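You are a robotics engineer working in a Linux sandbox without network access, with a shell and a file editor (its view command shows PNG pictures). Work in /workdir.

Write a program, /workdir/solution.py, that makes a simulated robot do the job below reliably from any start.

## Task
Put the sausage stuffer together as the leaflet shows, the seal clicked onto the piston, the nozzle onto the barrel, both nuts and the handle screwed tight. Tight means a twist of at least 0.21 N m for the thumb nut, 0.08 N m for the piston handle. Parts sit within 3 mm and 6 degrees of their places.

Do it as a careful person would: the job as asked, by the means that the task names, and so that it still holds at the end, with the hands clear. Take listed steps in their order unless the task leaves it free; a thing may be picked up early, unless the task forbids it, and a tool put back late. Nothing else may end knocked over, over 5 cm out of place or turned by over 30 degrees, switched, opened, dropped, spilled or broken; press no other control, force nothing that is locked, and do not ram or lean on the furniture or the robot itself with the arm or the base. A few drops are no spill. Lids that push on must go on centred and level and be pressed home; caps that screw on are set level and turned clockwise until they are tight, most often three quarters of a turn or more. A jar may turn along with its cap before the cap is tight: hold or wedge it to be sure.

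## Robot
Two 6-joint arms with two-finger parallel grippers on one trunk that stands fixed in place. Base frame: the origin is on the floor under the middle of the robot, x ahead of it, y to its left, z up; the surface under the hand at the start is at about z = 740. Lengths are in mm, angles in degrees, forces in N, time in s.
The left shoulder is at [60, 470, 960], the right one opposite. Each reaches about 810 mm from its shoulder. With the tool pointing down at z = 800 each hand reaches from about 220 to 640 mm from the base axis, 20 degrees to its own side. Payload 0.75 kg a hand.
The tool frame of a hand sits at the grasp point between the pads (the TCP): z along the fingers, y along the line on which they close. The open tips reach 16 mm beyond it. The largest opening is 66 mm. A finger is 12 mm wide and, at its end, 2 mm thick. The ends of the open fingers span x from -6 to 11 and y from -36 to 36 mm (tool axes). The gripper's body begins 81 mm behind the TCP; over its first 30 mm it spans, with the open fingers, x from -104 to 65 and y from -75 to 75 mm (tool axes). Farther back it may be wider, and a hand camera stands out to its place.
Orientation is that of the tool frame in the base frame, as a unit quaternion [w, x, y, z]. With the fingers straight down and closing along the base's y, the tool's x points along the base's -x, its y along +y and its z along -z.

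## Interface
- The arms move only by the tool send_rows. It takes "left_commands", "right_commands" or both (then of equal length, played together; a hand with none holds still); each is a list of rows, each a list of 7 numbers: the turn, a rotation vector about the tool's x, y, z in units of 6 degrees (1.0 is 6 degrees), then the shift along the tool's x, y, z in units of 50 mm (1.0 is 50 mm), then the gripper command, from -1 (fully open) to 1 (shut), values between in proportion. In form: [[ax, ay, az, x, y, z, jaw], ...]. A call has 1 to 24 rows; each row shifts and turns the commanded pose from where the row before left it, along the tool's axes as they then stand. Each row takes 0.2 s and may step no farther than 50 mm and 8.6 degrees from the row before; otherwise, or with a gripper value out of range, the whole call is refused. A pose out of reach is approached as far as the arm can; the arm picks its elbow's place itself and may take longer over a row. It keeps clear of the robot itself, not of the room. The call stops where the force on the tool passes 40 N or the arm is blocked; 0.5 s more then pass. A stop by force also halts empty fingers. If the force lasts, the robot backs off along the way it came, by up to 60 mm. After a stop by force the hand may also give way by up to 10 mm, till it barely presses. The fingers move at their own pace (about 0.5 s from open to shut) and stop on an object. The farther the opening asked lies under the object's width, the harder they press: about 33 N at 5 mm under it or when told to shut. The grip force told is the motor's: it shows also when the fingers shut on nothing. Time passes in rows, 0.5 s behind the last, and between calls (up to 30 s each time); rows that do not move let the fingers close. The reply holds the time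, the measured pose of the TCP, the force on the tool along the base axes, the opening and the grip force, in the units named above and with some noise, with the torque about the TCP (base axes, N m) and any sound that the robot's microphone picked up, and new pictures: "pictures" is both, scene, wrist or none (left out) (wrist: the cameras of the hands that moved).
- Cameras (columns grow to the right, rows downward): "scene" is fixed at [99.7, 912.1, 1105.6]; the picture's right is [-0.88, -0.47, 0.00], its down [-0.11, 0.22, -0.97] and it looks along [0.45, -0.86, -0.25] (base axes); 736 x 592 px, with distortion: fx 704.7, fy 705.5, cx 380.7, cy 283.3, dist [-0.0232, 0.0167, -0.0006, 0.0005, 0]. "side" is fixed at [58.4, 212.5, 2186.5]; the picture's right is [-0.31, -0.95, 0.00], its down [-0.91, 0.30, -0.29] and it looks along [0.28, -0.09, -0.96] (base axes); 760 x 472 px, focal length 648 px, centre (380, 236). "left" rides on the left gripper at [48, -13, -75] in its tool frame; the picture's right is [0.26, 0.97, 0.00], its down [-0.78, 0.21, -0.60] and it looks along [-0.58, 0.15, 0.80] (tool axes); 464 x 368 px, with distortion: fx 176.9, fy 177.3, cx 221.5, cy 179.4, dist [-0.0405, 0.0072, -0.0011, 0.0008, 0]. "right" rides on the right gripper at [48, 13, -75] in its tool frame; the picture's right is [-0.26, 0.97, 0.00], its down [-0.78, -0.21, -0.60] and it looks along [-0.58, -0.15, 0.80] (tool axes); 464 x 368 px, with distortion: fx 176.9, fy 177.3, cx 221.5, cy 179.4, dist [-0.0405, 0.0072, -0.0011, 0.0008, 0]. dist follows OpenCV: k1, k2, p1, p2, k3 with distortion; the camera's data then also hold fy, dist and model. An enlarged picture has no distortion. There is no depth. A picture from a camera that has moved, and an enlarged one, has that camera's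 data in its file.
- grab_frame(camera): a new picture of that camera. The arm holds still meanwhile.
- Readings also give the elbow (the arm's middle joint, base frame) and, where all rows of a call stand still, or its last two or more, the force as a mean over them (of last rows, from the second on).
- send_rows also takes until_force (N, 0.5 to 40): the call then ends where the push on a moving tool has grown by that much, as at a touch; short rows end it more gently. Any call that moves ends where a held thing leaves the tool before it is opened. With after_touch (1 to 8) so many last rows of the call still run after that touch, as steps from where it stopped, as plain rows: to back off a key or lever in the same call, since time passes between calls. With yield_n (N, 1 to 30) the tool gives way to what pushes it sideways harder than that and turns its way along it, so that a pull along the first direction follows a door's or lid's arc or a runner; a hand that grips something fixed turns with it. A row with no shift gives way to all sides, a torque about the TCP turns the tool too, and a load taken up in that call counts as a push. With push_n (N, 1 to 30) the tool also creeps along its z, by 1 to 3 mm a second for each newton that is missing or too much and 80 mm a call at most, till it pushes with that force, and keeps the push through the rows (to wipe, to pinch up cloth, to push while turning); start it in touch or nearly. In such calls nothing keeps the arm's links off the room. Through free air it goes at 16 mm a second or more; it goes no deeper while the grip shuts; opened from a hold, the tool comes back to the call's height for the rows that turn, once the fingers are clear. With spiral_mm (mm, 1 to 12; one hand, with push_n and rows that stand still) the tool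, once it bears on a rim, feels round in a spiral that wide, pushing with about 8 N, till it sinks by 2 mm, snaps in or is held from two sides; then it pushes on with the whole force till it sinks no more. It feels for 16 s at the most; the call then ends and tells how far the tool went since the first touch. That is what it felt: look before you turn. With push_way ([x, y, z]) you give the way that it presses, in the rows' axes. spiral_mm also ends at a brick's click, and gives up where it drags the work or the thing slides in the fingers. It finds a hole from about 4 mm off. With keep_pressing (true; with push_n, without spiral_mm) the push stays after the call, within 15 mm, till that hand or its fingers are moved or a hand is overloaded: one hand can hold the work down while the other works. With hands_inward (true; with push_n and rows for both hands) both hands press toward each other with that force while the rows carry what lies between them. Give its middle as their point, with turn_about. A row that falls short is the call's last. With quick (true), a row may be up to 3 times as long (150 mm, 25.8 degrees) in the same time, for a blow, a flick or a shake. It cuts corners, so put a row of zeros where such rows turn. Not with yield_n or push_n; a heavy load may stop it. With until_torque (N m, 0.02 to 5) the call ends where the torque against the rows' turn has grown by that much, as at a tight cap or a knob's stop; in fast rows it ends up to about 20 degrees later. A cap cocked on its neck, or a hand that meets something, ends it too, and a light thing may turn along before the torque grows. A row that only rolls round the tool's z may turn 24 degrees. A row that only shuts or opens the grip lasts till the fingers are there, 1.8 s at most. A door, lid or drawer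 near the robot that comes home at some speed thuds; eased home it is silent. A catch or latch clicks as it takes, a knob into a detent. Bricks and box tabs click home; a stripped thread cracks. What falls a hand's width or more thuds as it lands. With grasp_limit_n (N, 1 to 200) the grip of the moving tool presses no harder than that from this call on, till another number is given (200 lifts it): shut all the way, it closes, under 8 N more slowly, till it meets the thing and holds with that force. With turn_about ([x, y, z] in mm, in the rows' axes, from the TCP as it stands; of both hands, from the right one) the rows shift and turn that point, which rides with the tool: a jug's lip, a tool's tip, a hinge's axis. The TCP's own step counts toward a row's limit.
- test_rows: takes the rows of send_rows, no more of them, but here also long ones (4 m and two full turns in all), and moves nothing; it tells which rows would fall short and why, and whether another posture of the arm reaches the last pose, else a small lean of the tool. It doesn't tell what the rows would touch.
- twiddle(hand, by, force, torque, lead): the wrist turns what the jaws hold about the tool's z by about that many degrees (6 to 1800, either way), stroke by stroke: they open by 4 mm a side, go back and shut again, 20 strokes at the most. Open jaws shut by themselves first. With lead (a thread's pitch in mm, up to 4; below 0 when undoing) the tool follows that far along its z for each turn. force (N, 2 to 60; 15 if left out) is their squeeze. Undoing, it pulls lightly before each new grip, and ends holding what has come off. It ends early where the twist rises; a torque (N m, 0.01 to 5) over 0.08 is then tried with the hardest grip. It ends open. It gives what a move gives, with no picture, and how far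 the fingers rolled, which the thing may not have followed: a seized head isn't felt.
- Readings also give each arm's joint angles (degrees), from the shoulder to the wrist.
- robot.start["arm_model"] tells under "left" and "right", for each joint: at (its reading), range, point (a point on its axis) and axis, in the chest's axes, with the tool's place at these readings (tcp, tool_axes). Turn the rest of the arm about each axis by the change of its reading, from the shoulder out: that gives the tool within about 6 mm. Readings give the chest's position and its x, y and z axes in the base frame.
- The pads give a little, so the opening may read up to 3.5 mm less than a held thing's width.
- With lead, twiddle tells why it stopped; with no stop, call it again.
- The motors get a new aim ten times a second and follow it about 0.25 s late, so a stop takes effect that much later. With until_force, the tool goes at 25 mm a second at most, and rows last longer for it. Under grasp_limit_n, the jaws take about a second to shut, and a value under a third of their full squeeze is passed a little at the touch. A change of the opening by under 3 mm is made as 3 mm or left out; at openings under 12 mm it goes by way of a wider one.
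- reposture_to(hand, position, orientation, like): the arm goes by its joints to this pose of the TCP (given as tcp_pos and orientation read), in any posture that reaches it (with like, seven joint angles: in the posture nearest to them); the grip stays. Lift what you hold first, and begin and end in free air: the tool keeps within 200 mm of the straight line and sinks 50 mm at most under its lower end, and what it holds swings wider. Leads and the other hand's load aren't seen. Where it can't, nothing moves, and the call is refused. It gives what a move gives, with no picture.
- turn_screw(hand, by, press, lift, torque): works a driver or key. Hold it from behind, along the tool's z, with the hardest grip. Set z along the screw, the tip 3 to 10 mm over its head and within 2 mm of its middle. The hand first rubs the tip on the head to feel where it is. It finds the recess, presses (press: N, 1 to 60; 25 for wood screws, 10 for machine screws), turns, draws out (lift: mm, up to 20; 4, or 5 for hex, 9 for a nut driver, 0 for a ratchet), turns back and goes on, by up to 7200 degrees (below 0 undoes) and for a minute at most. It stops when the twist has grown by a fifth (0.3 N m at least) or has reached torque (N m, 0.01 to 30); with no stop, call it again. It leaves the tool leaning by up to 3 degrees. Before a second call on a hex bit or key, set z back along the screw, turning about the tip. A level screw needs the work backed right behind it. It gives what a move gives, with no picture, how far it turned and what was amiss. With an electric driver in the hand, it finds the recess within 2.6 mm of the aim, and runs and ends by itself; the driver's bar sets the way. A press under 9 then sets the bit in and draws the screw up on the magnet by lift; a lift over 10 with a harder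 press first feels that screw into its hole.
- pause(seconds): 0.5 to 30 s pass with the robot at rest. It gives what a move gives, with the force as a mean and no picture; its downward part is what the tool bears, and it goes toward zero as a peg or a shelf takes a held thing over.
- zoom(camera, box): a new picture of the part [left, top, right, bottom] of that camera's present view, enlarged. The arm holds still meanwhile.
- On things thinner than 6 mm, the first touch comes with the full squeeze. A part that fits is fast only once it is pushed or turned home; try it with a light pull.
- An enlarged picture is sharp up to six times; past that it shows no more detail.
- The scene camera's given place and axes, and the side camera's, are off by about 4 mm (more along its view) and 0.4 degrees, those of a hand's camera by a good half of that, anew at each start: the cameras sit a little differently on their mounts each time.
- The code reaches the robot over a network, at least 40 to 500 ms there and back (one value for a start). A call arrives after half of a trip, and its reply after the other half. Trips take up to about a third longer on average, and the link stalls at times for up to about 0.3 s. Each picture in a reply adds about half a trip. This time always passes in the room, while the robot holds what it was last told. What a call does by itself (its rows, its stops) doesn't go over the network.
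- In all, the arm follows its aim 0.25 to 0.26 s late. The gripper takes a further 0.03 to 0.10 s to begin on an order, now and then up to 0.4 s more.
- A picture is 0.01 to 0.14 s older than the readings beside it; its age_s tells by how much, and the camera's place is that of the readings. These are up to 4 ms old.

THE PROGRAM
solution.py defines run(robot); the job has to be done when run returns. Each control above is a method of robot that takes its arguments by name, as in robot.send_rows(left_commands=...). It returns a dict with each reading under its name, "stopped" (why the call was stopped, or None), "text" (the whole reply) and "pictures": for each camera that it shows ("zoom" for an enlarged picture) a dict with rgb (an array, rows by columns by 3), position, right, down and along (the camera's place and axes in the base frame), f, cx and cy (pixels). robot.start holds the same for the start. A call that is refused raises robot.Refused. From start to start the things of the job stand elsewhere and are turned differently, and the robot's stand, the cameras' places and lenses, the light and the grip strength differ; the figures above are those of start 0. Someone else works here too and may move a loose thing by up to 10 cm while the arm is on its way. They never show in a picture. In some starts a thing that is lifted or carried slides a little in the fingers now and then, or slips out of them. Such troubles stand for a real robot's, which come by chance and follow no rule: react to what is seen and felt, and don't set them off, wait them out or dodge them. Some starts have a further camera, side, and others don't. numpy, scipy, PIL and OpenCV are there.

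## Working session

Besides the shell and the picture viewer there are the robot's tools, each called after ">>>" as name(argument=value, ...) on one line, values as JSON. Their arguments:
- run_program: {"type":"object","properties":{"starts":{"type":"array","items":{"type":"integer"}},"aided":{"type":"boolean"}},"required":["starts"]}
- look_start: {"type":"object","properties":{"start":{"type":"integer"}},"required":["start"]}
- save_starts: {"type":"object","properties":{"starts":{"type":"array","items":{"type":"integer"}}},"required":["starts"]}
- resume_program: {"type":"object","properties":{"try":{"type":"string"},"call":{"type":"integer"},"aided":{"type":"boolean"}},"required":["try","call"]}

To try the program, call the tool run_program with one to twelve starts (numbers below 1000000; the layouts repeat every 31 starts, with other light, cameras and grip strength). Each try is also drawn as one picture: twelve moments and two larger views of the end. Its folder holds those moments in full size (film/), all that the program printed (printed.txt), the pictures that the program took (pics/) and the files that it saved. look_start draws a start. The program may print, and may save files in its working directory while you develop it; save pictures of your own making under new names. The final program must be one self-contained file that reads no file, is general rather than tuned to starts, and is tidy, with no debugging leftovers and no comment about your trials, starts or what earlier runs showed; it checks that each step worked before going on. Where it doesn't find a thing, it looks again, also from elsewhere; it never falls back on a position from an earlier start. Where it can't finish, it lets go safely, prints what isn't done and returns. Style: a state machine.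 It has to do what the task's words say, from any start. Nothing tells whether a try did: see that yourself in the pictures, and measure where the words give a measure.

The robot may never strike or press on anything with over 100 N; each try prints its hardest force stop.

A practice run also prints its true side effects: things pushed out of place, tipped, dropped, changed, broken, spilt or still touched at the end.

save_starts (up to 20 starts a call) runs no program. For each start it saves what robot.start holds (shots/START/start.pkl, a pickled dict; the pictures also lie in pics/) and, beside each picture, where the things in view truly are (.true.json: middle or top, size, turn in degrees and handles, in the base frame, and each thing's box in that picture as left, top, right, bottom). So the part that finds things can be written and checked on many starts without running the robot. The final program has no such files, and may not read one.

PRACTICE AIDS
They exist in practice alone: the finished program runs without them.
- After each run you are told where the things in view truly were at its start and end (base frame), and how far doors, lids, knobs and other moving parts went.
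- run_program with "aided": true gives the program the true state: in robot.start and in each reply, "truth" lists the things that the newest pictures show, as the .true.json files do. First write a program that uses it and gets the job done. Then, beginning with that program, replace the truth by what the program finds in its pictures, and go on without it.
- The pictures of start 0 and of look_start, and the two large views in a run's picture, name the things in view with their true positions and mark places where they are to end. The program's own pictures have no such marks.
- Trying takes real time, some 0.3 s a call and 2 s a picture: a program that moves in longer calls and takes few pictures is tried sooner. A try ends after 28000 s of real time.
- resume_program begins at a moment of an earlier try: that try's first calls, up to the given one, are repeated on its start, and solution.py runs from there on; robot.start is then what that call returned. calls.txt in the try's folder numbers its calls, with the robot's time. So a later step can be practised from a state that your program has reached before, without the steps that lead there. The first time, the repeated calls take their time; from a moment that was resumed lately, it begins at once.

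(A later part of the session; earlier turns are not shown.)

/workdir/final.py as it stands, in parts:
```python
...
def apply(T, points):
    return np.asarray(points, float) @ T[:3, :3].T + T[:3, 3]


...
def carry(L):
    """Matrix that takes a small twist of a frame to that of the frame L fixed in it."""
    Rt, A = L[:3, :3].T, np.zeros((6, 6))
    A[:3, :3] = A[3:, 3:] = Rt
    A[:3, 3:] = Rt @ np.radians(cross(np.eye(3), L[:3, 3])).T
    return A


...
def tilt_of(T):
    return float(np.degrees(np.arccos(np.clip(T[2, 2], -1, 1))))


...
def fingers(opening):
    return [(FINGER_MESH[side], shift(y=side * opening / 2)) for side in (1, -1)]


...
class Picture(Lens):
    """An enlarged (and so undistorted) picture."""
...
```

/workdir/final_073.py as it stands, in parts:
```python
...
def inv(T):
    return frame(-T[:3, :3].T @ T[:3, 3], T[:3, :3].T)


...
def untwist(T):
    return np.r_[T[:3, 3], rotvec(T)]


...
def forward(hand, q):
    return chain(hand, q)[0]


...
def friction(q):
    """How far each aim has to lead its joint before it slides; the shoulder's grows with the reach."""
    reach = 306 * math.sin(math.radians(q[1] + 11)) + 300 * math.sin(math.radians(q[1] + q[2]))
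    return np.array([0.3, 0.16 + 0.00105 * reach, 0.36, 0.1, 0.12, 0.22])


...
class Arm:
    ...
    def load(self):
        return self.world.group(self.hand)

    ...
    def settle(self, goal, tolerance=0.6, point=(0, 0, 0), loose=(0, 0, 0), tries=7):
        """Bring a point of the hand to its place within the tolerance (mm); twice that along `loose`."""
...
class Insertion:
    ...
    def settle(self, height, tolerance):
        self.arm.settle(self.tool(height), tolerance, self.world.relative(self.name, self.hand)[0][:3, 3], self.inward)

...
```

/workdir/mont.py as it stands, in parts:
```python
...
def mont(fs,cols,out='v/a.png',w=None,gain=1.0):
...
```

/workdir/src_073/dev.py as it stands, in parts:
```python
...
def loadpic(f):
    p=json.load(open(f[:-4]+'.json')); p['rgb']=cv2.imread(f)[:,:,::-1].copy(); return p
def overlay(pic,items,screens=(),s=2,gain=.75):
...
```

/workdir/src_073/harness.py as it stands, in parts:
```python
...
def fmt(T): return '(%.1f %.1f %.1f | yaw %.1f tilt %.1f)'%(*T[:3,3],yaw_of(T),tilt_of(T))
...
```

```bash
cd /workdir; cp final_073.py solution.py; for s in 3028 3035 1003; do awk '/^(right|left)/{printf "%s ",$2}' runs/075_start$s/log.txt; echo; done; cat > t58.py <<'EOT'
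from t18 import *
import itertools
for s in (3028,3035,1003):
    D=pickle.load(open('/workdir/runs/075_start%d/settle.pkl'%s,'rb'))
    groups=[list(g) for k,g in itertools.groupby(D,key=lambda d:id(d['G']) if 'G' in d else 0) if k]
    for g in [g for g in groups if len(g)>=5][:3]:
        print(s,g[0]['hand'],np.round(g[0]['q']),'fric',friction(g[0]['q']))
        for d in g:
            e=untwist(inv(d['G'])@forward(d['hand'],d['q']))
            print('  want',d['goal']-d['q0'],'got',d['q']-d['q0'],'lag',d['aim']-d['q'],'sag',d['sag0'][:3],'err',np.round(forward(d['hand'],d['q'])[:3,3]-d['G'][:3,3],1),'%.2f'%np.linalg.norm(e[3:]))
EOT
python3 t58.py | cut -c1-230 | sed 's/  */ /g'
```

```text
3 2 1 1 2 1 1 1 1 1 2 1 2 2 1 5 2 1 1 2 1 2 2 1 1 1 2 2 1 1 2 1 1 2 2 1 
1 1 2 1 1 3 2 2 1 2 2 2 1 1 3 2 1 1 1 7 4 1 1 3 2 2 1 5 2 1 5 1 5 2 2 3 
3 1 1 1 3 2 3 1 1 2 2 2 2 2 2 4 7 4 2 4 3 1 2 2 2 1 1 6 1 1 2 3 3 1 1 4 
3028 right [ 42. 15. 73. 0. 92. -93.] fric [0.3 0.62 0.36 0.1 0.12 0.22]
 want [ 0.07 -0.01 0.47 0. -0.46 0.07] got [ 0.19 -0. 0.16 -0.05 -0.05 0.19] lag [-0.05 -0.5 0.65 0.83 -0.57 -0.27] sag [-0.24 -0.5 -0.02] err [-0.6 0.3 1.6] 0.20
 want [-0.09 -0.01 0.31 -0. -0.3 -0.09] got [-0.06 0. 0.67 0.05 -0.77 -0.06] lag [-0.62 -0.5 0.14 0.73 0.1 -0.02] sag [-0.29 -0.5 0.14] err [-0.1 0.4 -1.9] 0.19
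 want [-0.06 0.01 -0.38 -0. 0.38 -0.06] got [-0.13 0.02 -0.7 0. 0.93 0.02] lag [-0.54 -0.53 -0.09 0.78 -0.45 -0.1 ] sag [-0.31 -0.5 -0.04] err [-0.1 -0.9 1.6] 0.42
 want [ 0.07 0.14 0.09 0. -0.23 0.07] got [ 0.01 0.2 0.38 0.05 -0.43 0.01] lag [ 0.09 0.06 0.18 0.73 -0.21 -0.09] sag [-0.27 -0.5 0.11] err [ 0.1 -0.4 -1.9] 0.54
 want [ 0. 0.01 -0.38 0. 0.38 0. ] got [-0.02 -0.02 -0.27 0.26 0.29 -0.01] lag [-0.22 -0.51 -0.5 0.53 0.01 -0.07] sag [-0.24 -0.53 -0.03] err [-0.5 0.1 -0.3] 0.66
3035 right [ 53. 2. 100. -12. 70. 53.] fric [0.3 0.54 0.36 0.1 0.12 0.22]
 want [-0.02 0.21 -0.1 -0.01 -0.12 0.01] got [-0.07 0.2 -0.13 -0.02 -0.24 -0.03] lag [ 0.02 0.85 -0.95 -0.05 0.26 -0.18] sag [-0.05 0.3 -0.62] err [0.6 0.3 0.4] 0.17
 want [ 0.01 -0.11 0.13 -0. -0.02 0.01] got [-0.04 -0.09 0.12 0.02 0.14 0.06] lag [-0.01 -0.25 -0.23 -0.1 0.18 -0.28] sag [-0.05 0.3 -0.6 ] err [ 0.1 -0.7 0.3] 0.37
 want [ 0.09 0.11 -0.13 -0.01 0.04 0.08] got [ 0.32 0.02 -0.03 -0.09 -0.27 0.14] lag [ 0.02 0.93 -1.06 0.02 0.58 -0.35] sag [-0.05 0.3 -0.6 ] err [-0.7 1.5 0.5] 0.06
 want [-0.22 -0.14 0.18 0.03 -0.08 -0.22] got [-0.15 -0.47 0.46 0.02 -0.02 -0.15] lag [-0.54 0.13 -0.57 -0.1 0.4 -0.5 ] sag [-0.16 0.34 -0.65] err [-1.4 -1. 1.1] 0.06
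 want [-0.08 0.34 -0.21 0. -0.14 -0.05] got [-0.3 0.48 -0.12 0.04 -0.24 -0.13] lag [-0.28 0.91 -1.24 -0.11 0.36 -0.12] sag [-0.2 0.5 -0.79] err [ 1. -0.9 -1.4] 0.17
 want [ 0.22 -0.03 -0.24 -0.01 0.31 0.16] got [-0.01 0.02 -0.14 0.1 0.19 0.05] lag [ 0.44 0.42 -1.3 -0.17 0.67 0.09] sag [-0.09 0.44 -0.84] err [ 0.8 -0.8 -0.9] 0.30
 want [ 0.18 -0.01 -0.16 -0.01 0.21 0.15] got [ 0.2 -0.03 -0.1 -0.05 0.41 0.05] lag [ 0.3 0.47 -1.31 -0.02 0.41 -0.24] sag [ 0.02 0.44 -0.89] err [-0.6 -0.8 -0.3] 0.47
3035 left [ 50. 6. 92. -1. 82. -41.] fric [0.3 0.56 0.36 0.1 0.12 0.22]
 want [ 0. -0.09 0.62 -0. -0.54 0.01] got [ 0.05 -0.05 0.47 -0.12 -0.41 -0.26] lag [-0.14 -0.78 0.38 0.37 -0.2 -0.19] sag [-0.1 -0.18 -0.14] err [-0.1 -0.2 0.6] 0.79
 want [-0.23 0.39 -0.4 0.38 0.6 0.07] got [-0.03 0.44 -0.27 0.08 0.74 -0.05] lag [-0.59 0.31 -0.55 0.67 -0.03 -0.38] sag [-0.1 -0.2 -0.06] err [-0.8 0.6 -1. ] 0.57
 want [-0. 0.17 -0.42 0. 0.25 -0. ] got [ 0.07 0.2 -0.29 -0.22 0.23 0.1 ] lag [-0.27 0.32 -0.62 0.64 0.06 -0.53] sag [-0.2 -0.23 -0.13] err [-0.2 0.3 -0.8] 0.78
 want [-0.27 -0.25 0.16 0.52 -0.37 0.02] got [-0.29 -0.31 0.15 0.63 -0.69 -0.05] lag [-0.48 -0.75 0.18 0.47 0.13 -0.38] sag [-0.2 -0.24 -0.19] err [ 0.6 -1. 0.5] 0.41
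 want [ 0. -0.24 0.31 -0. -0.07 0. ] got [-0.02 -0.13 0.11 0. 0.02 -0.02] lag [-0.16 -0.88 0.37 0.43 0.07 -0.4 ] sag [-0.19 -0.21 -0.18] err [ 0.3 -0.4 0.8] 0.41
3035 left [ 23. -8. 110. 1. 77. -77.] fric [0.3 0.49 0.36 0.1 0.12 0.22]
 want [-0.15 0.01 0.44 0. -0.45 -0.16] got [-0.22 -0.08 0.64 0.17 -0.86 -0.34] lag [-0.42 0.12 0.17 -0.19 0.34 -0.42] sag [-0.2 0.04 0. ] err [ 0.3 -0.2 -0.5] 0.82
 want [ 0.23 0.36 -0.49 -0.4 0.82 0.55] got [ 0.05 0.45 -0.18 -0.27 1.01 0.19] lag [ 0.32 0.43 -0.76 -0.28 0.19 0.29] sag [-0.16 0.04 -0.1 ] err [-1.6 1.3 -2.1] 0.61
 want [ 0.1 0.31 -0.74 -0. 0.43 0.11] got [ 0.06 0.4 -0.68 -0. 0.54 0.15] lag [ 0.27 0.39 -0.67 -0.11 0.18 -0.27] sag [-0.07 -0.01 -0.25] err [-0.3 0.4 -0.8] 0.85
 want [ 0.12 -0.49 0.37 -0.12 -0.72 0.21] got [ 0.05 -0.73 0.26 -0.1 -0.86 -0.02] lag [ 0.33 -0.3 0.2 -0.24 0.13 0.34] sag [-0.05 -0.05 -0.28] err [ 0.9 -0. 1.9] 0.52
 want [ 0.06 -0.1 0.49 0. -0.38 0.06] got [ 0.08 -0.15 0.42 -0.05 -0.42 0.17] lag [ 0.28 -0.37 0.21 -0.07 0.1 -0.17] sag [-0.01 0.07 -0.22] err [ 0.3 -0. 0.6] 0.65
1003 right [ 33. -12. 113. -15. 75. 78.] fric [0.3 0.47 0.36 0.1 0.12 0.22]
 want [ 0.17 -0.07 0.55 -0.04 -0.42 0.3 ] got [ 0.17 -0.29 0.48 0.07 -0.51 0.14] lag [ 0.41 -0.1 0.16 -0.42 0.32 0.14] sag [ 0.11 0.15 -0.27] err [0.1 0.5 1.5] 0.59
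 want [-0.08 -0.03 0.32 -0.02 -0.3 -0. ] got [-0.03 0.06 0.61 -0.11 -0.56 0.15] lag [-0.24 0.2 -0.17 -0.24 0.54 -0.31] sag [ 0.11 0.26 -0.23] err [-0.3 -0.2 -1.9] 0.49
 want [ 0. -0.07 -0.3 0.03 0.36 -0.1 ] got [-0.07 -0.16 -0.12 0.07 0.84 -0.12] lag [ 0.16 -0.11 -0.92 -0.41 0.17 -0.04] sag [ 0.09 0.26 -0.38] err [-2.3 -1.9 -0.6] 0.27
 want [ 0.06 0.57 -0.57 -0. 0.01 0.06] got [ 0.28 0.62 -0.52 0.02 0.09 0.02] lag [ 0.17 0.72 -0.88 -0.37 0.2 -0.17] sag [ 0.09 0.31 -0.47] err [-0.8 0.9 -1.2] 0.29
 want [-0.24 0.01 -0.25 0.03 0.17 -0.3 ] got [-0.57 0.06 -0.07 0.21 0.01 -0.47] lag [ 0.01 0.22 -1.03 -0.56 0.56 -0.2 ] sag [-0.02 0.28 -0.49] err [ 0.3 -1.2 -1.3] 0.51
 want [ 0.21 0.05 -0.31 0.01 0.31 0.14] got [ 0.47 0.11 -0.13 -0.21 0.37 0.11] lag [ 0.18 0.68 -1.12 -0.2 0.42 -0.17] sag [ 0.14 0.28 -0.58] err [-0.8 0.2 -1.1] 0.72
 want [-0.12 0.1 -0.32 0.02 0.18 -0.18] got [-0.01 0.16 -0.36 0.02 0.2 0.04] lag [-0.39 0.65 -0.99 -0.37 0.43 -0.51] sag [ 0.01 0.24 -0.67] err [ 0.1 0.7 -0.1] 0.69
1003 left [ 51. 18. 76. -0. 87. -18.] fric [0.3 0.63 0.36 0.1 0.12 0.22]
 want [ 0.16 -0.23 0.64 0. -0.41 0.16] got [ 0.29 -0.23 0.54 -0.21 -0.6 0.4 ] lag [ 0.16 -1.08 0.91 -0. -0.31 -0.24] sag [-0.01 -0.46 0.46] err [ 0.4 -0.9 0.5] 0.61
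 want [ 0. -0.24 0.35 -0. -0.12 0. ] got [ 0.03 -0.18 0.3 -0.03 -0.24 0.03] lag [-0.11 -1.14 0.91 -0.12 -0.29 -0.37] sag [-0.08 -0.45 0.51] err [ 0. -0.6 0.3] 0.72
 want [-0.04 -0.14 0.21 0. -0.07 -0.04] got [ 0.01 -0.32 0.65 0. -0.33 -0.24] lag [-0.44 -0.93 0.45 -0.16 0.1 -0.1 ] sag [-0.08 -0.48 0.53] err [-1.1 0.6 -0.6] 0.73
 want [-0.06 0.19 -0.29 0. 0.09 -0.06] got [-0.08 0.02 0.03 0.06 0.17 -0.09] lag [-0.38 0.41 -0.37 -0.22 -0.08 -0.24] sag [-0.11 -0.39 0.31] err [-1.2 1.4 -0.9] 0.50
 want [-0. 0.34 -0.67 0. 0.33 -0. ] got [ 0.03 0.11 -0.19 -0.08 0.22 0.03] lag [-0.12 0.54 -0.69 -0.08 0.07 -0.36] sag [-0.09 -0.31 0.15] err [-1.1 1.4 -0.8] 0.42
 want [-0. 0.33 -0.64 0. 0.31 -0. ] got [ 0.01 0.25 -0.34 0. 0.09 0.01] lag [-0.11 0.51 -0.75 -0.16 0.24 -0.34] sag [-0.09 -0.2 -0.09] err [-0.4 0.4 -1. ] 0.42
```

```bash
cd /workdir; cat > t59.py <<'EOT'
from t18 import *
d='/workdir/runs/073_start3028/pics/'
ims=[]
for n in (578,584,591,605,619,631,635,646,672,686,697,706,710):
    p=Picture(loadpic(d+'%d_zoom.png'%n)); H=p.stated@inv(CAMERA_MOUNT['right'])
    best=None
    for y in (-20,0,20):
      for lean in range(-75,76,15):
        g=nip((0,y,2.5),90,lean); T=inv(CAMERA_MOUNT['right'])@inv(g)
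        A=carry(inv(g)); C=A@np.diag(np.square([6,2,4,2,8,2]))@A.T
        scr=[(m,inv(CAMERA_MOUNT['right'])@l) for m,l in fingers(33.5)]
        f=Fit(p,[(MESH['bridge'],np.eye(4))],T,C,scr)
        if f.count>40 and (best is None or f.score>best.score): best=f
    L=CAMERA_MOUNT['right']@best.pose; B=H@L
    print(n,'hand',fmt(H),'score %.2f'%best.score,'tip in bridge',np.round(apply(inv(L),(2.5,0,16)),1),'inhand lean %.0f'%(180-tilt_of(L)),'bridge',fmt(B))
    ims.append(overlay(p,[([(MESH['bridge'],np.eye(4))],best.pose)],s=1))
sys.path.insert(0,'/workdir'); from mont import mont; mont(ims,5,'/workdir/v/a.png',380)
EOT
python3 t59.py
```

```text
578 hand (328.8 -452.8 802.3 | yaw -98.7 tilt 165.6) score 0.99 tip in bridge [-1.9  9.3  1.6] inhand lean 15 bridge (326.6 -449.4 786.0 | yaw 171.3 tilt 3.4)
584 hand (322.1 -63.9 981.8 | yaw -41.0 tilt 168.9) score 0.88 tip in bridge [-1.5  9.7  1.9] inhand lean 16 bridge (317.9 -62.3 965.5 | yaw -130.1 tilt 4.6)
591 hand (320.5 -63.7 977.9 | yaw -41.5 tilt 168.7) score 0.89 tip in bridge [-1.6  9.6  1.9] inhand lean 16 bridge (316.4 -62.2 961.5 | yaw -130.6 tilt 4.2)
605 hand (320.0 -67.3 965.7 | yaw -41.7 tilt 167.6) score 0.90 tip in bridge [-1.6  9.6  1.7] inhand lean 15 bridge (315.8 -66.3 949.5 | yaw -131.0 tilt 3.1)
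619 hand (321.9 -68.9 955.1 | yaw -41.6 tilt 166.4) score 0.82 tip in bridge [-1.9 13.5  1.7] inhand lean 42 bridge (315.7 -66.0 945.1 | yaw -132.3 tilt 28.5)
631 hand (318.6 -67.7 956.5 | yaw -40.3 tilt 139.8) score 0.82 tip in bridge [-1.7 13.9  1.9] inhand lean 46 bridge (316.0 -68.0 945.5 | yaw -130.9 tilt 6.4)
635 hand (306.9 -62.6 940.0 | yaw -42.6 tilt 134.2) score 0.90 tip in bridge [-1.8 14.6  2.3] inhand lean 61 bridge (304.7 -62.9 932.2 | yaw -130.9 tilt 14.8)
646 hand (308.5 -61.4 933.6 | yaw -42.5 tilt 120.5) score 0.83 tip in bridge [-1.6 14.7  2.2] inhand lean 60 bridge (307.8 -62.8 925.6 | yaw -130.2 tilt 0.7)
672 hand (312.5 -65.3 923.1 | yaw -44.4 tilt 120.3) score 0.78 tip in bridge [-1.5  9.6  3. ] inhand lean 61 bridge (315.8 -69.7 914.4 | yaw -130.6 tilt 2.7)
686 hand (313.5 -66.7 919.6 | yaw -42.4 tilt 119.6) score 0.80 tip in bridge [-1.6 12.2  2.2] inhand lean 61 bridge (314.7 -69.7 911.9 | yaw -130.2 tilt 1.2)
697 hand (313.0 -67.0 922.2 | yaw -43.3 tilt 120.8) score 0.80 tip in bridge [-1.6 13.2  2.4] inhand lean 61 bridge (313.4 -69.2 914.2 | yaw -130.6 tilt 2.4)
706 hand (311.4 -61.4 908.6 | yaw -43.7 tilt 120.7) score 0.76 tip in bridge [-1.5 14.8  2.4] inhand lean 67 bridge (310.6 -62.3 902.1 | yaw -132.4 tilt 7.6)
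710 hand (313.0 -59.4 912.1 | yaw -48.4 tilt 114.4) score 0.72 tip in bridge [-1.8 13.9  2. ] inhand lean 69 bridge (313.8 -60.7 906.6 | yaw -133.1 tilt 5.4)
```

View /workdir/v/a.png

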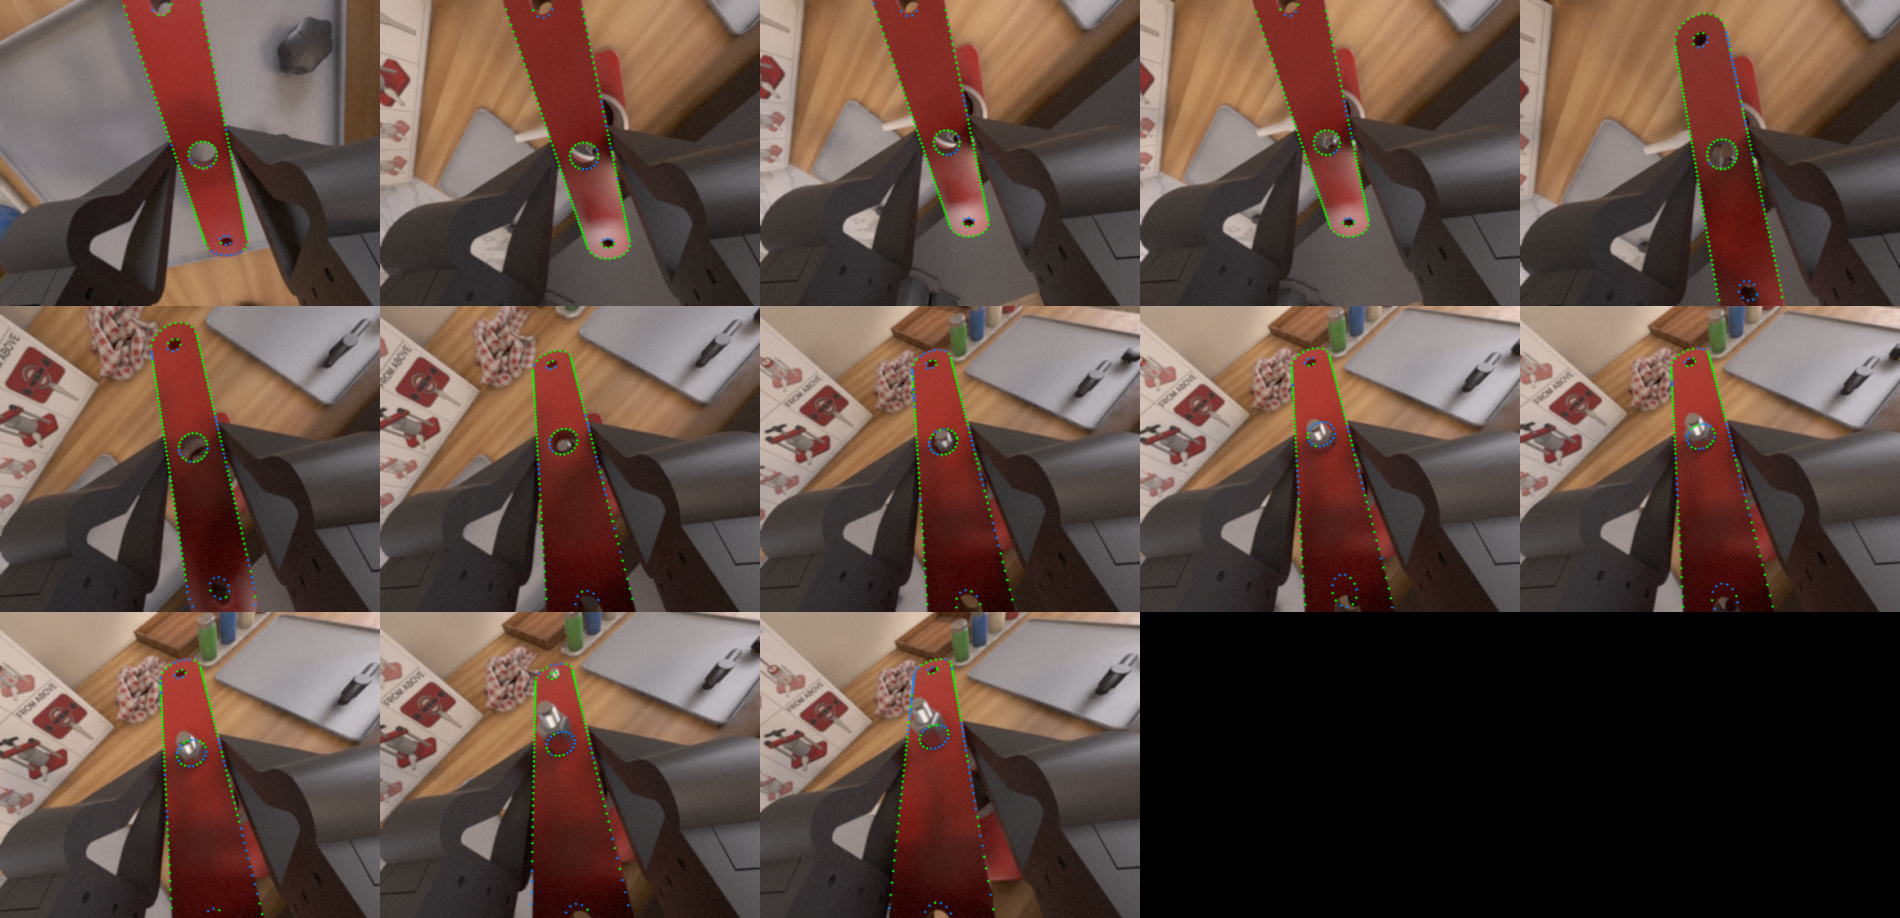

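```bash
cd /workdir && wc -l src/*.py && cat src/arm.py
```

```text
   236 src/arm.py
    66 src/dev.py
   163 src/drag.py
   197 src/find.py
   237 src/fitting.py
   179 src/hands.py
   174 src/harness.py
   439 src/job.py
   204 src/kin.py
   116 src/parts.py
    49 src/parts0.py
   311 src/plan.py
   198 src/rig.py
   178 src/room.py
   101 src/route.py
   238 src/see.py
   123 src/see0.py
   103 src/shapes.py
   222 src/world.py
  3534 total
from drag import *

# ------------------------------------------------------------- arm control

JOINT_GRAIN = np.array([0.03, 0.04, 0.05, 0.1, 0.08, 0.15])
STIFFNESS = np.array([84.0, 260.0, 185.0, 56.0, 80.0, 20.0])
HOME = {hand: tool_frame((310, 420 * side, 1070), 180 - 12 * side) for hand, side in SIDE.items()}


class Trouble(Exception):
    """A step did not go as planned. `dead_ends` are the hands and poses that had best not be tried again."""

    def __init__(self, why, *dead_ends):
        super().__init__(why)
        self.dead_ends = dead_ends


class NoWay(Trouble):
    """A move is out of reach or not clear."""


class Dropped(Trouble):
    """What a hand held has left it."""


def friction(q):
    """How far each aim has to lead its joint before it slides; the shoulder's grows with the reach."""
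    reach = 306 * math.sin(math.radians(q[1] + 11)) + 300 * math.sin(math.radians(q[1] + q[2]))
    return np.array([0.3, 0.16 + 0.00105 * reach, 0.36, 0.1, 0.12, 0.22])


def read_pose(reply, hand):
    w, x, y, z = reply[hand + "_orientation"]
    return frame(reply[hand + "_tcp_pos"], Rotation.from_quat([x, y, z, w]).as_matrix())


class Arm:
    """One arm. Each joint sticks until its aim leads it by `sag`, give or take its friction (degrees)."""

    def __init__(self, rig, hand):
        self.rig, self.world, self.hand = rig, rig.world, hand
        start = rig.robot.start
        self.aim = read_pose(start, hand)
        self.camera_offset = start["pictures"][hand]["position"] - (self.aim @ CAMERA_MOUNT[hand])[:3, 3]
        self.sag = np.zeros(6)
        self.note(start)
        self.width, self.holding, self.held_width = WIDEST, None, 0.0

    def note(self, reply):
        hand = self.hand
        angles = np.delete(reply[hand + "_joint angles"], 2)
        exact = inverse(hand, read_pose(reply, hand), angles)
        self.q = angles if exact is None or abs(exact - angles).max() > 1 else exact
        self.force = np.array(reply.get(hand + "_mean force", reply[hand + "_contact_force"]))
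        self.torque = np.array(reply[hand + "_ft_torque"])
        self.opening = self.world.openings[hand] = reply[hand + "_opening"]
        self.world.move_joints(hand, self.q)

    def note_picture(self, picture):
        q = inverse(self.hand, frame(-self.camera_offset) @ picture.stated @ inv(CAMERA_MOUNT[self.hand]), self.q)
        if q is not None:
            self.world.move_joints(self.hand, q)

    @property
    def pose(self):
        return self.world.tool(self.hand, self.q)

    @property
    def load(self):
        return self.world.group(self.hand)

    @property
    def is_free(self):
        return not self.holding and self.world.screwing != self.hand

    @property
    def lag(self):
        aimed = inverse(self.hand, self.aim, self.q)
        return self.sag if aimed is None else wrap(aimed - self.q)

    def lead(self, q, force, torque=(0, 0, 0)):
        """How far the aims have to lead the joints for the tool to exert a force (N) and a torque (N m)."""
        J = jacobian(self.hand, q)
        return np.degrees(np.degrees(J[:3].T) @ force / 1000 + J[3:].T @ torque) / STIFFNESS

    def lose_aim(self):
        self.aim = forward(self.hand, self.q + self.sag - self.lead(self.q, self.force, self.torque))

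    def rows(self, aims):
        """Rows that lead the aim through the given poses, none of them too long."""
        rows = []
        for goal in aims:
            start, (distance, angle) = self.aim, gap(self.aim, goal)
            rolling = distance < 0.01 and start[:3, 2] @ goal[:3, 2] > 1 - 1e-9
            count = int(max(distance / 48, angle / (23.9 if rolling else 8.3))) + 1
            for k in range(count):
                aim = blend(start, goal, (k + 1) / count)
                step = np.round(untwist(inv(self.aim) @ aim), 5)
                step[:5] *= not rolling
                rows.append([*(step[3:] / 6), *(step[:3] / 50), 1 - 2 * self.width / WIDEST])
                self.aim = self.aim @ twist(step)
        return [[float(x) for x in row] for row in rows]

    def play(self, aims, **options):
        """Send the aim through poses (as the motors read them). Returns whether all were played."""
        rows = self.rows(aims)
        for k in range(0, len(rows), 24):
            reply = self.rig.call("send_rows", **{self.hand + "_commands": rows[k:k + 24]}, **options)
            halted = reply["stopped"] or "out of reach" in reply["text"]
            if "pose is now the measured one" in reply["text"]:
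                self.aim = read_pose(reply, self.hand)
            elif halted or "push_n" in options:
                self.lose_aim()
            if self.holding and ("left the tool" in str(reply["stopped"]) or self.opening < self.held_width / 2 - 1):
                name, self.holding = self.holding, None
                self.world.forget(name)
                raise Dropped(f"the {name} slipped out of the {self.hand} hand")
            if halted:
                return False
        return True

    def follow(self, path, forces=None, rest=1, **options):
        """Lead the joints along a path, each aimed beyond its friction in the way that it has to go.
        `forces` are what the tool is to exert at each of its points."""
        before, reached, pulled, aims = self.q, self.q, np.zeros(6), []
        travel = abs(np.array(path) - before).max(0)
        for k, q in enumerate(path):
            moving = abs(q - reached) > JOINT_GRAIN
            pulled = np.where(moving, np.sign(q - reached), pulled)
            reached = np.where(moving, q, reached)
            lead = self.sag + pulled * friction(q) + (0 if forces is None else self.lead(q, forces[k]))
            aims.append(forward(self.hand, reached + lead))
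        done = self.play(aims + aims[-1:] * rest, **options)
        if done and forces is None:
            error = self.lag - self.sag
            moved = (travel > 0.8) | ((self.q - before) * pulled > 0.05)
            sliding = (pulled != 0) & (moved | (error * pulled > friction(q)))
            error -= np.where(sliding, pulled * friction(q), np.clip(error, -friction(q), friction(q)))
            self.sag += (0.9 if travel.max() > 4 else 0.5) * error
        return done

    def solve(self, T, near=None):
        q = self.world.solve(self.hand, T, self.q if near is None else near)
        if q is None or (q < JOINT_LOW).any() or (q > JOINT_HIGH).any():
            raise NoWay(f"the {self.hand} arm can't reach", (self.hand, T))
        return q

    def line(self, goal, step):
        """The joint path that takes the fingers straight to a pose."""
        start, path = self.pose, [self.q]
        distance, angle = gap(start, goal)
        count = int(max(distance / step, angle / min(7, step / 2.5))) + 1
        for k in range(count):
            path.append(self.solve(blend(start, goal, (k + 1) / count), path[-1]))
        return path[1:]

    def claim(self, path):
        """Have the other arm, if it is free, get out of the way of a path. Returns the path."""
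        room, other = Room(self.world, self.hand, things=False), self.rig.arms[OTHER[self.hand]]
        if other.is_free and min(room.clearance(q, self.opening, self.load) for q in path) < 3:
            other.make_way()
        return path

    def glide(self, goal, step=12):
        """Go straight to a pose through free air."""
        path = self.claim(self.line(goal, step))
        if len(path) > 1:
            path.insert(-1, 0.25 * path[-2] + 0.75 * path[-1])
        if not self.follow(path) and self.rig.reply["stopped"]:
            raise Trouble(f"the {self.hand} hand has met something", (self.hand, goal))

    def settle(self, goal, tolerance=0.6, point=(0, 0, 0), loose=(0, 0, 0), tries=7):
        """Bring a point of the hand to its place within the tolerance (mm); twice that along `loose`."""
        for k in range(tries):
            error = apply(goal, point) - apply(self.pose, point)
            axes = rz(bearing(goal[:3, 3] - shoulder(self.hand)))[:3, :3]
            judged = (error - 0.6 * (error @ loose) * np.array(loose)) @ axes
            if gap(self.pose, goal)[1] > 0.5 + 0.4 * tolerance:
                self.glide(goal)
            elif np.linalg.norm(judged) > tolerance * (1 + 0.6 * k / tries):
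                self.glide(frame(axes @ np.where(abs(judged) > tolerance / 2, error @ axes, 0)) @ self.pose)
            else:
                break

    def push(self, goal, force=(0, 0, 0), step=4, **options):
        """Go straight towards a pose that lies in touch with something, and press on by a force there."""
        path = self.claim(self.line(goal, step))
        ramp = np.linspace(0, 1, int(np.linalg.norm(force) / 2.5) + 2)[1:]
        forces = [np.zeros(3)] * (len(path) - 1) + [share * np.array(force) for share in ramp]
        return self.follow(path + path[-1:] * (len(ramp) - 1), forces, 2, **options)

    def travel(self, goal, opening=None):
        """Go to a pose of the fingers by a way that is clear. They are opened only where there is room."""
        room, near = Room(self.world, self.hand), self.world.postures(self.hand, goal)
        if opening is not None:
            if opening > self.opening + 3 and room.finger_room(self.pose, opening) < 8:
                self.make_way()
            self.width = opening
        q = self.solve(goal, None if np.isnan(near).any() else near)
        for _ in range(3):
            path = route(room, self.q, q, max(self.width, self.opening), self.load)
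            if path is None:
                break
            path = [self.q] + path
            if self.follow([0.6 * path[0] + 0.4 * path[1], *path[1:-1], 0.3 * path[-2] + 0.7 * path[-1], path[-1]]):
                return
            if self.rig.reply["stopped"]:
                raise Trouble(f"the {self.hand} arm was stopped on its way: {self.rig.reply['stopped']}")
        raise NoWay(f"no clear way for the {self.hand} arm", (self.hand, goal))

    @property
    def is_parked(self):
        return gap(self.pose, HOME[self.hand])[0] < 60

    def make_way(self):
        """Try to park. Returns whether the arm has moved there."""
        if self.is_parked or self.world.screwing == self.hand:
            return False
        try:
            self.travel(HOME[self.hand])
        except NoWay:
            return False
        return True

    def jaws(self, width, **options):
        self.width = float(np.clip(width, 0, WIDEST))
        self.play([self.aim], **options)

    def grip(self, force):
        self.jaws(0, grasp_limit_n=force)
        self.jaws(0)

    def roll(self, angle, step=23.0, **options):
        """Turn the last joint alone: clockwise, seen from behind the fingers."""
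        count = int(abs(angle) / step) + 1
        return self.play([self.aim @ rz(angle * (k + 1) / count) for k in range(count)], **options)
```

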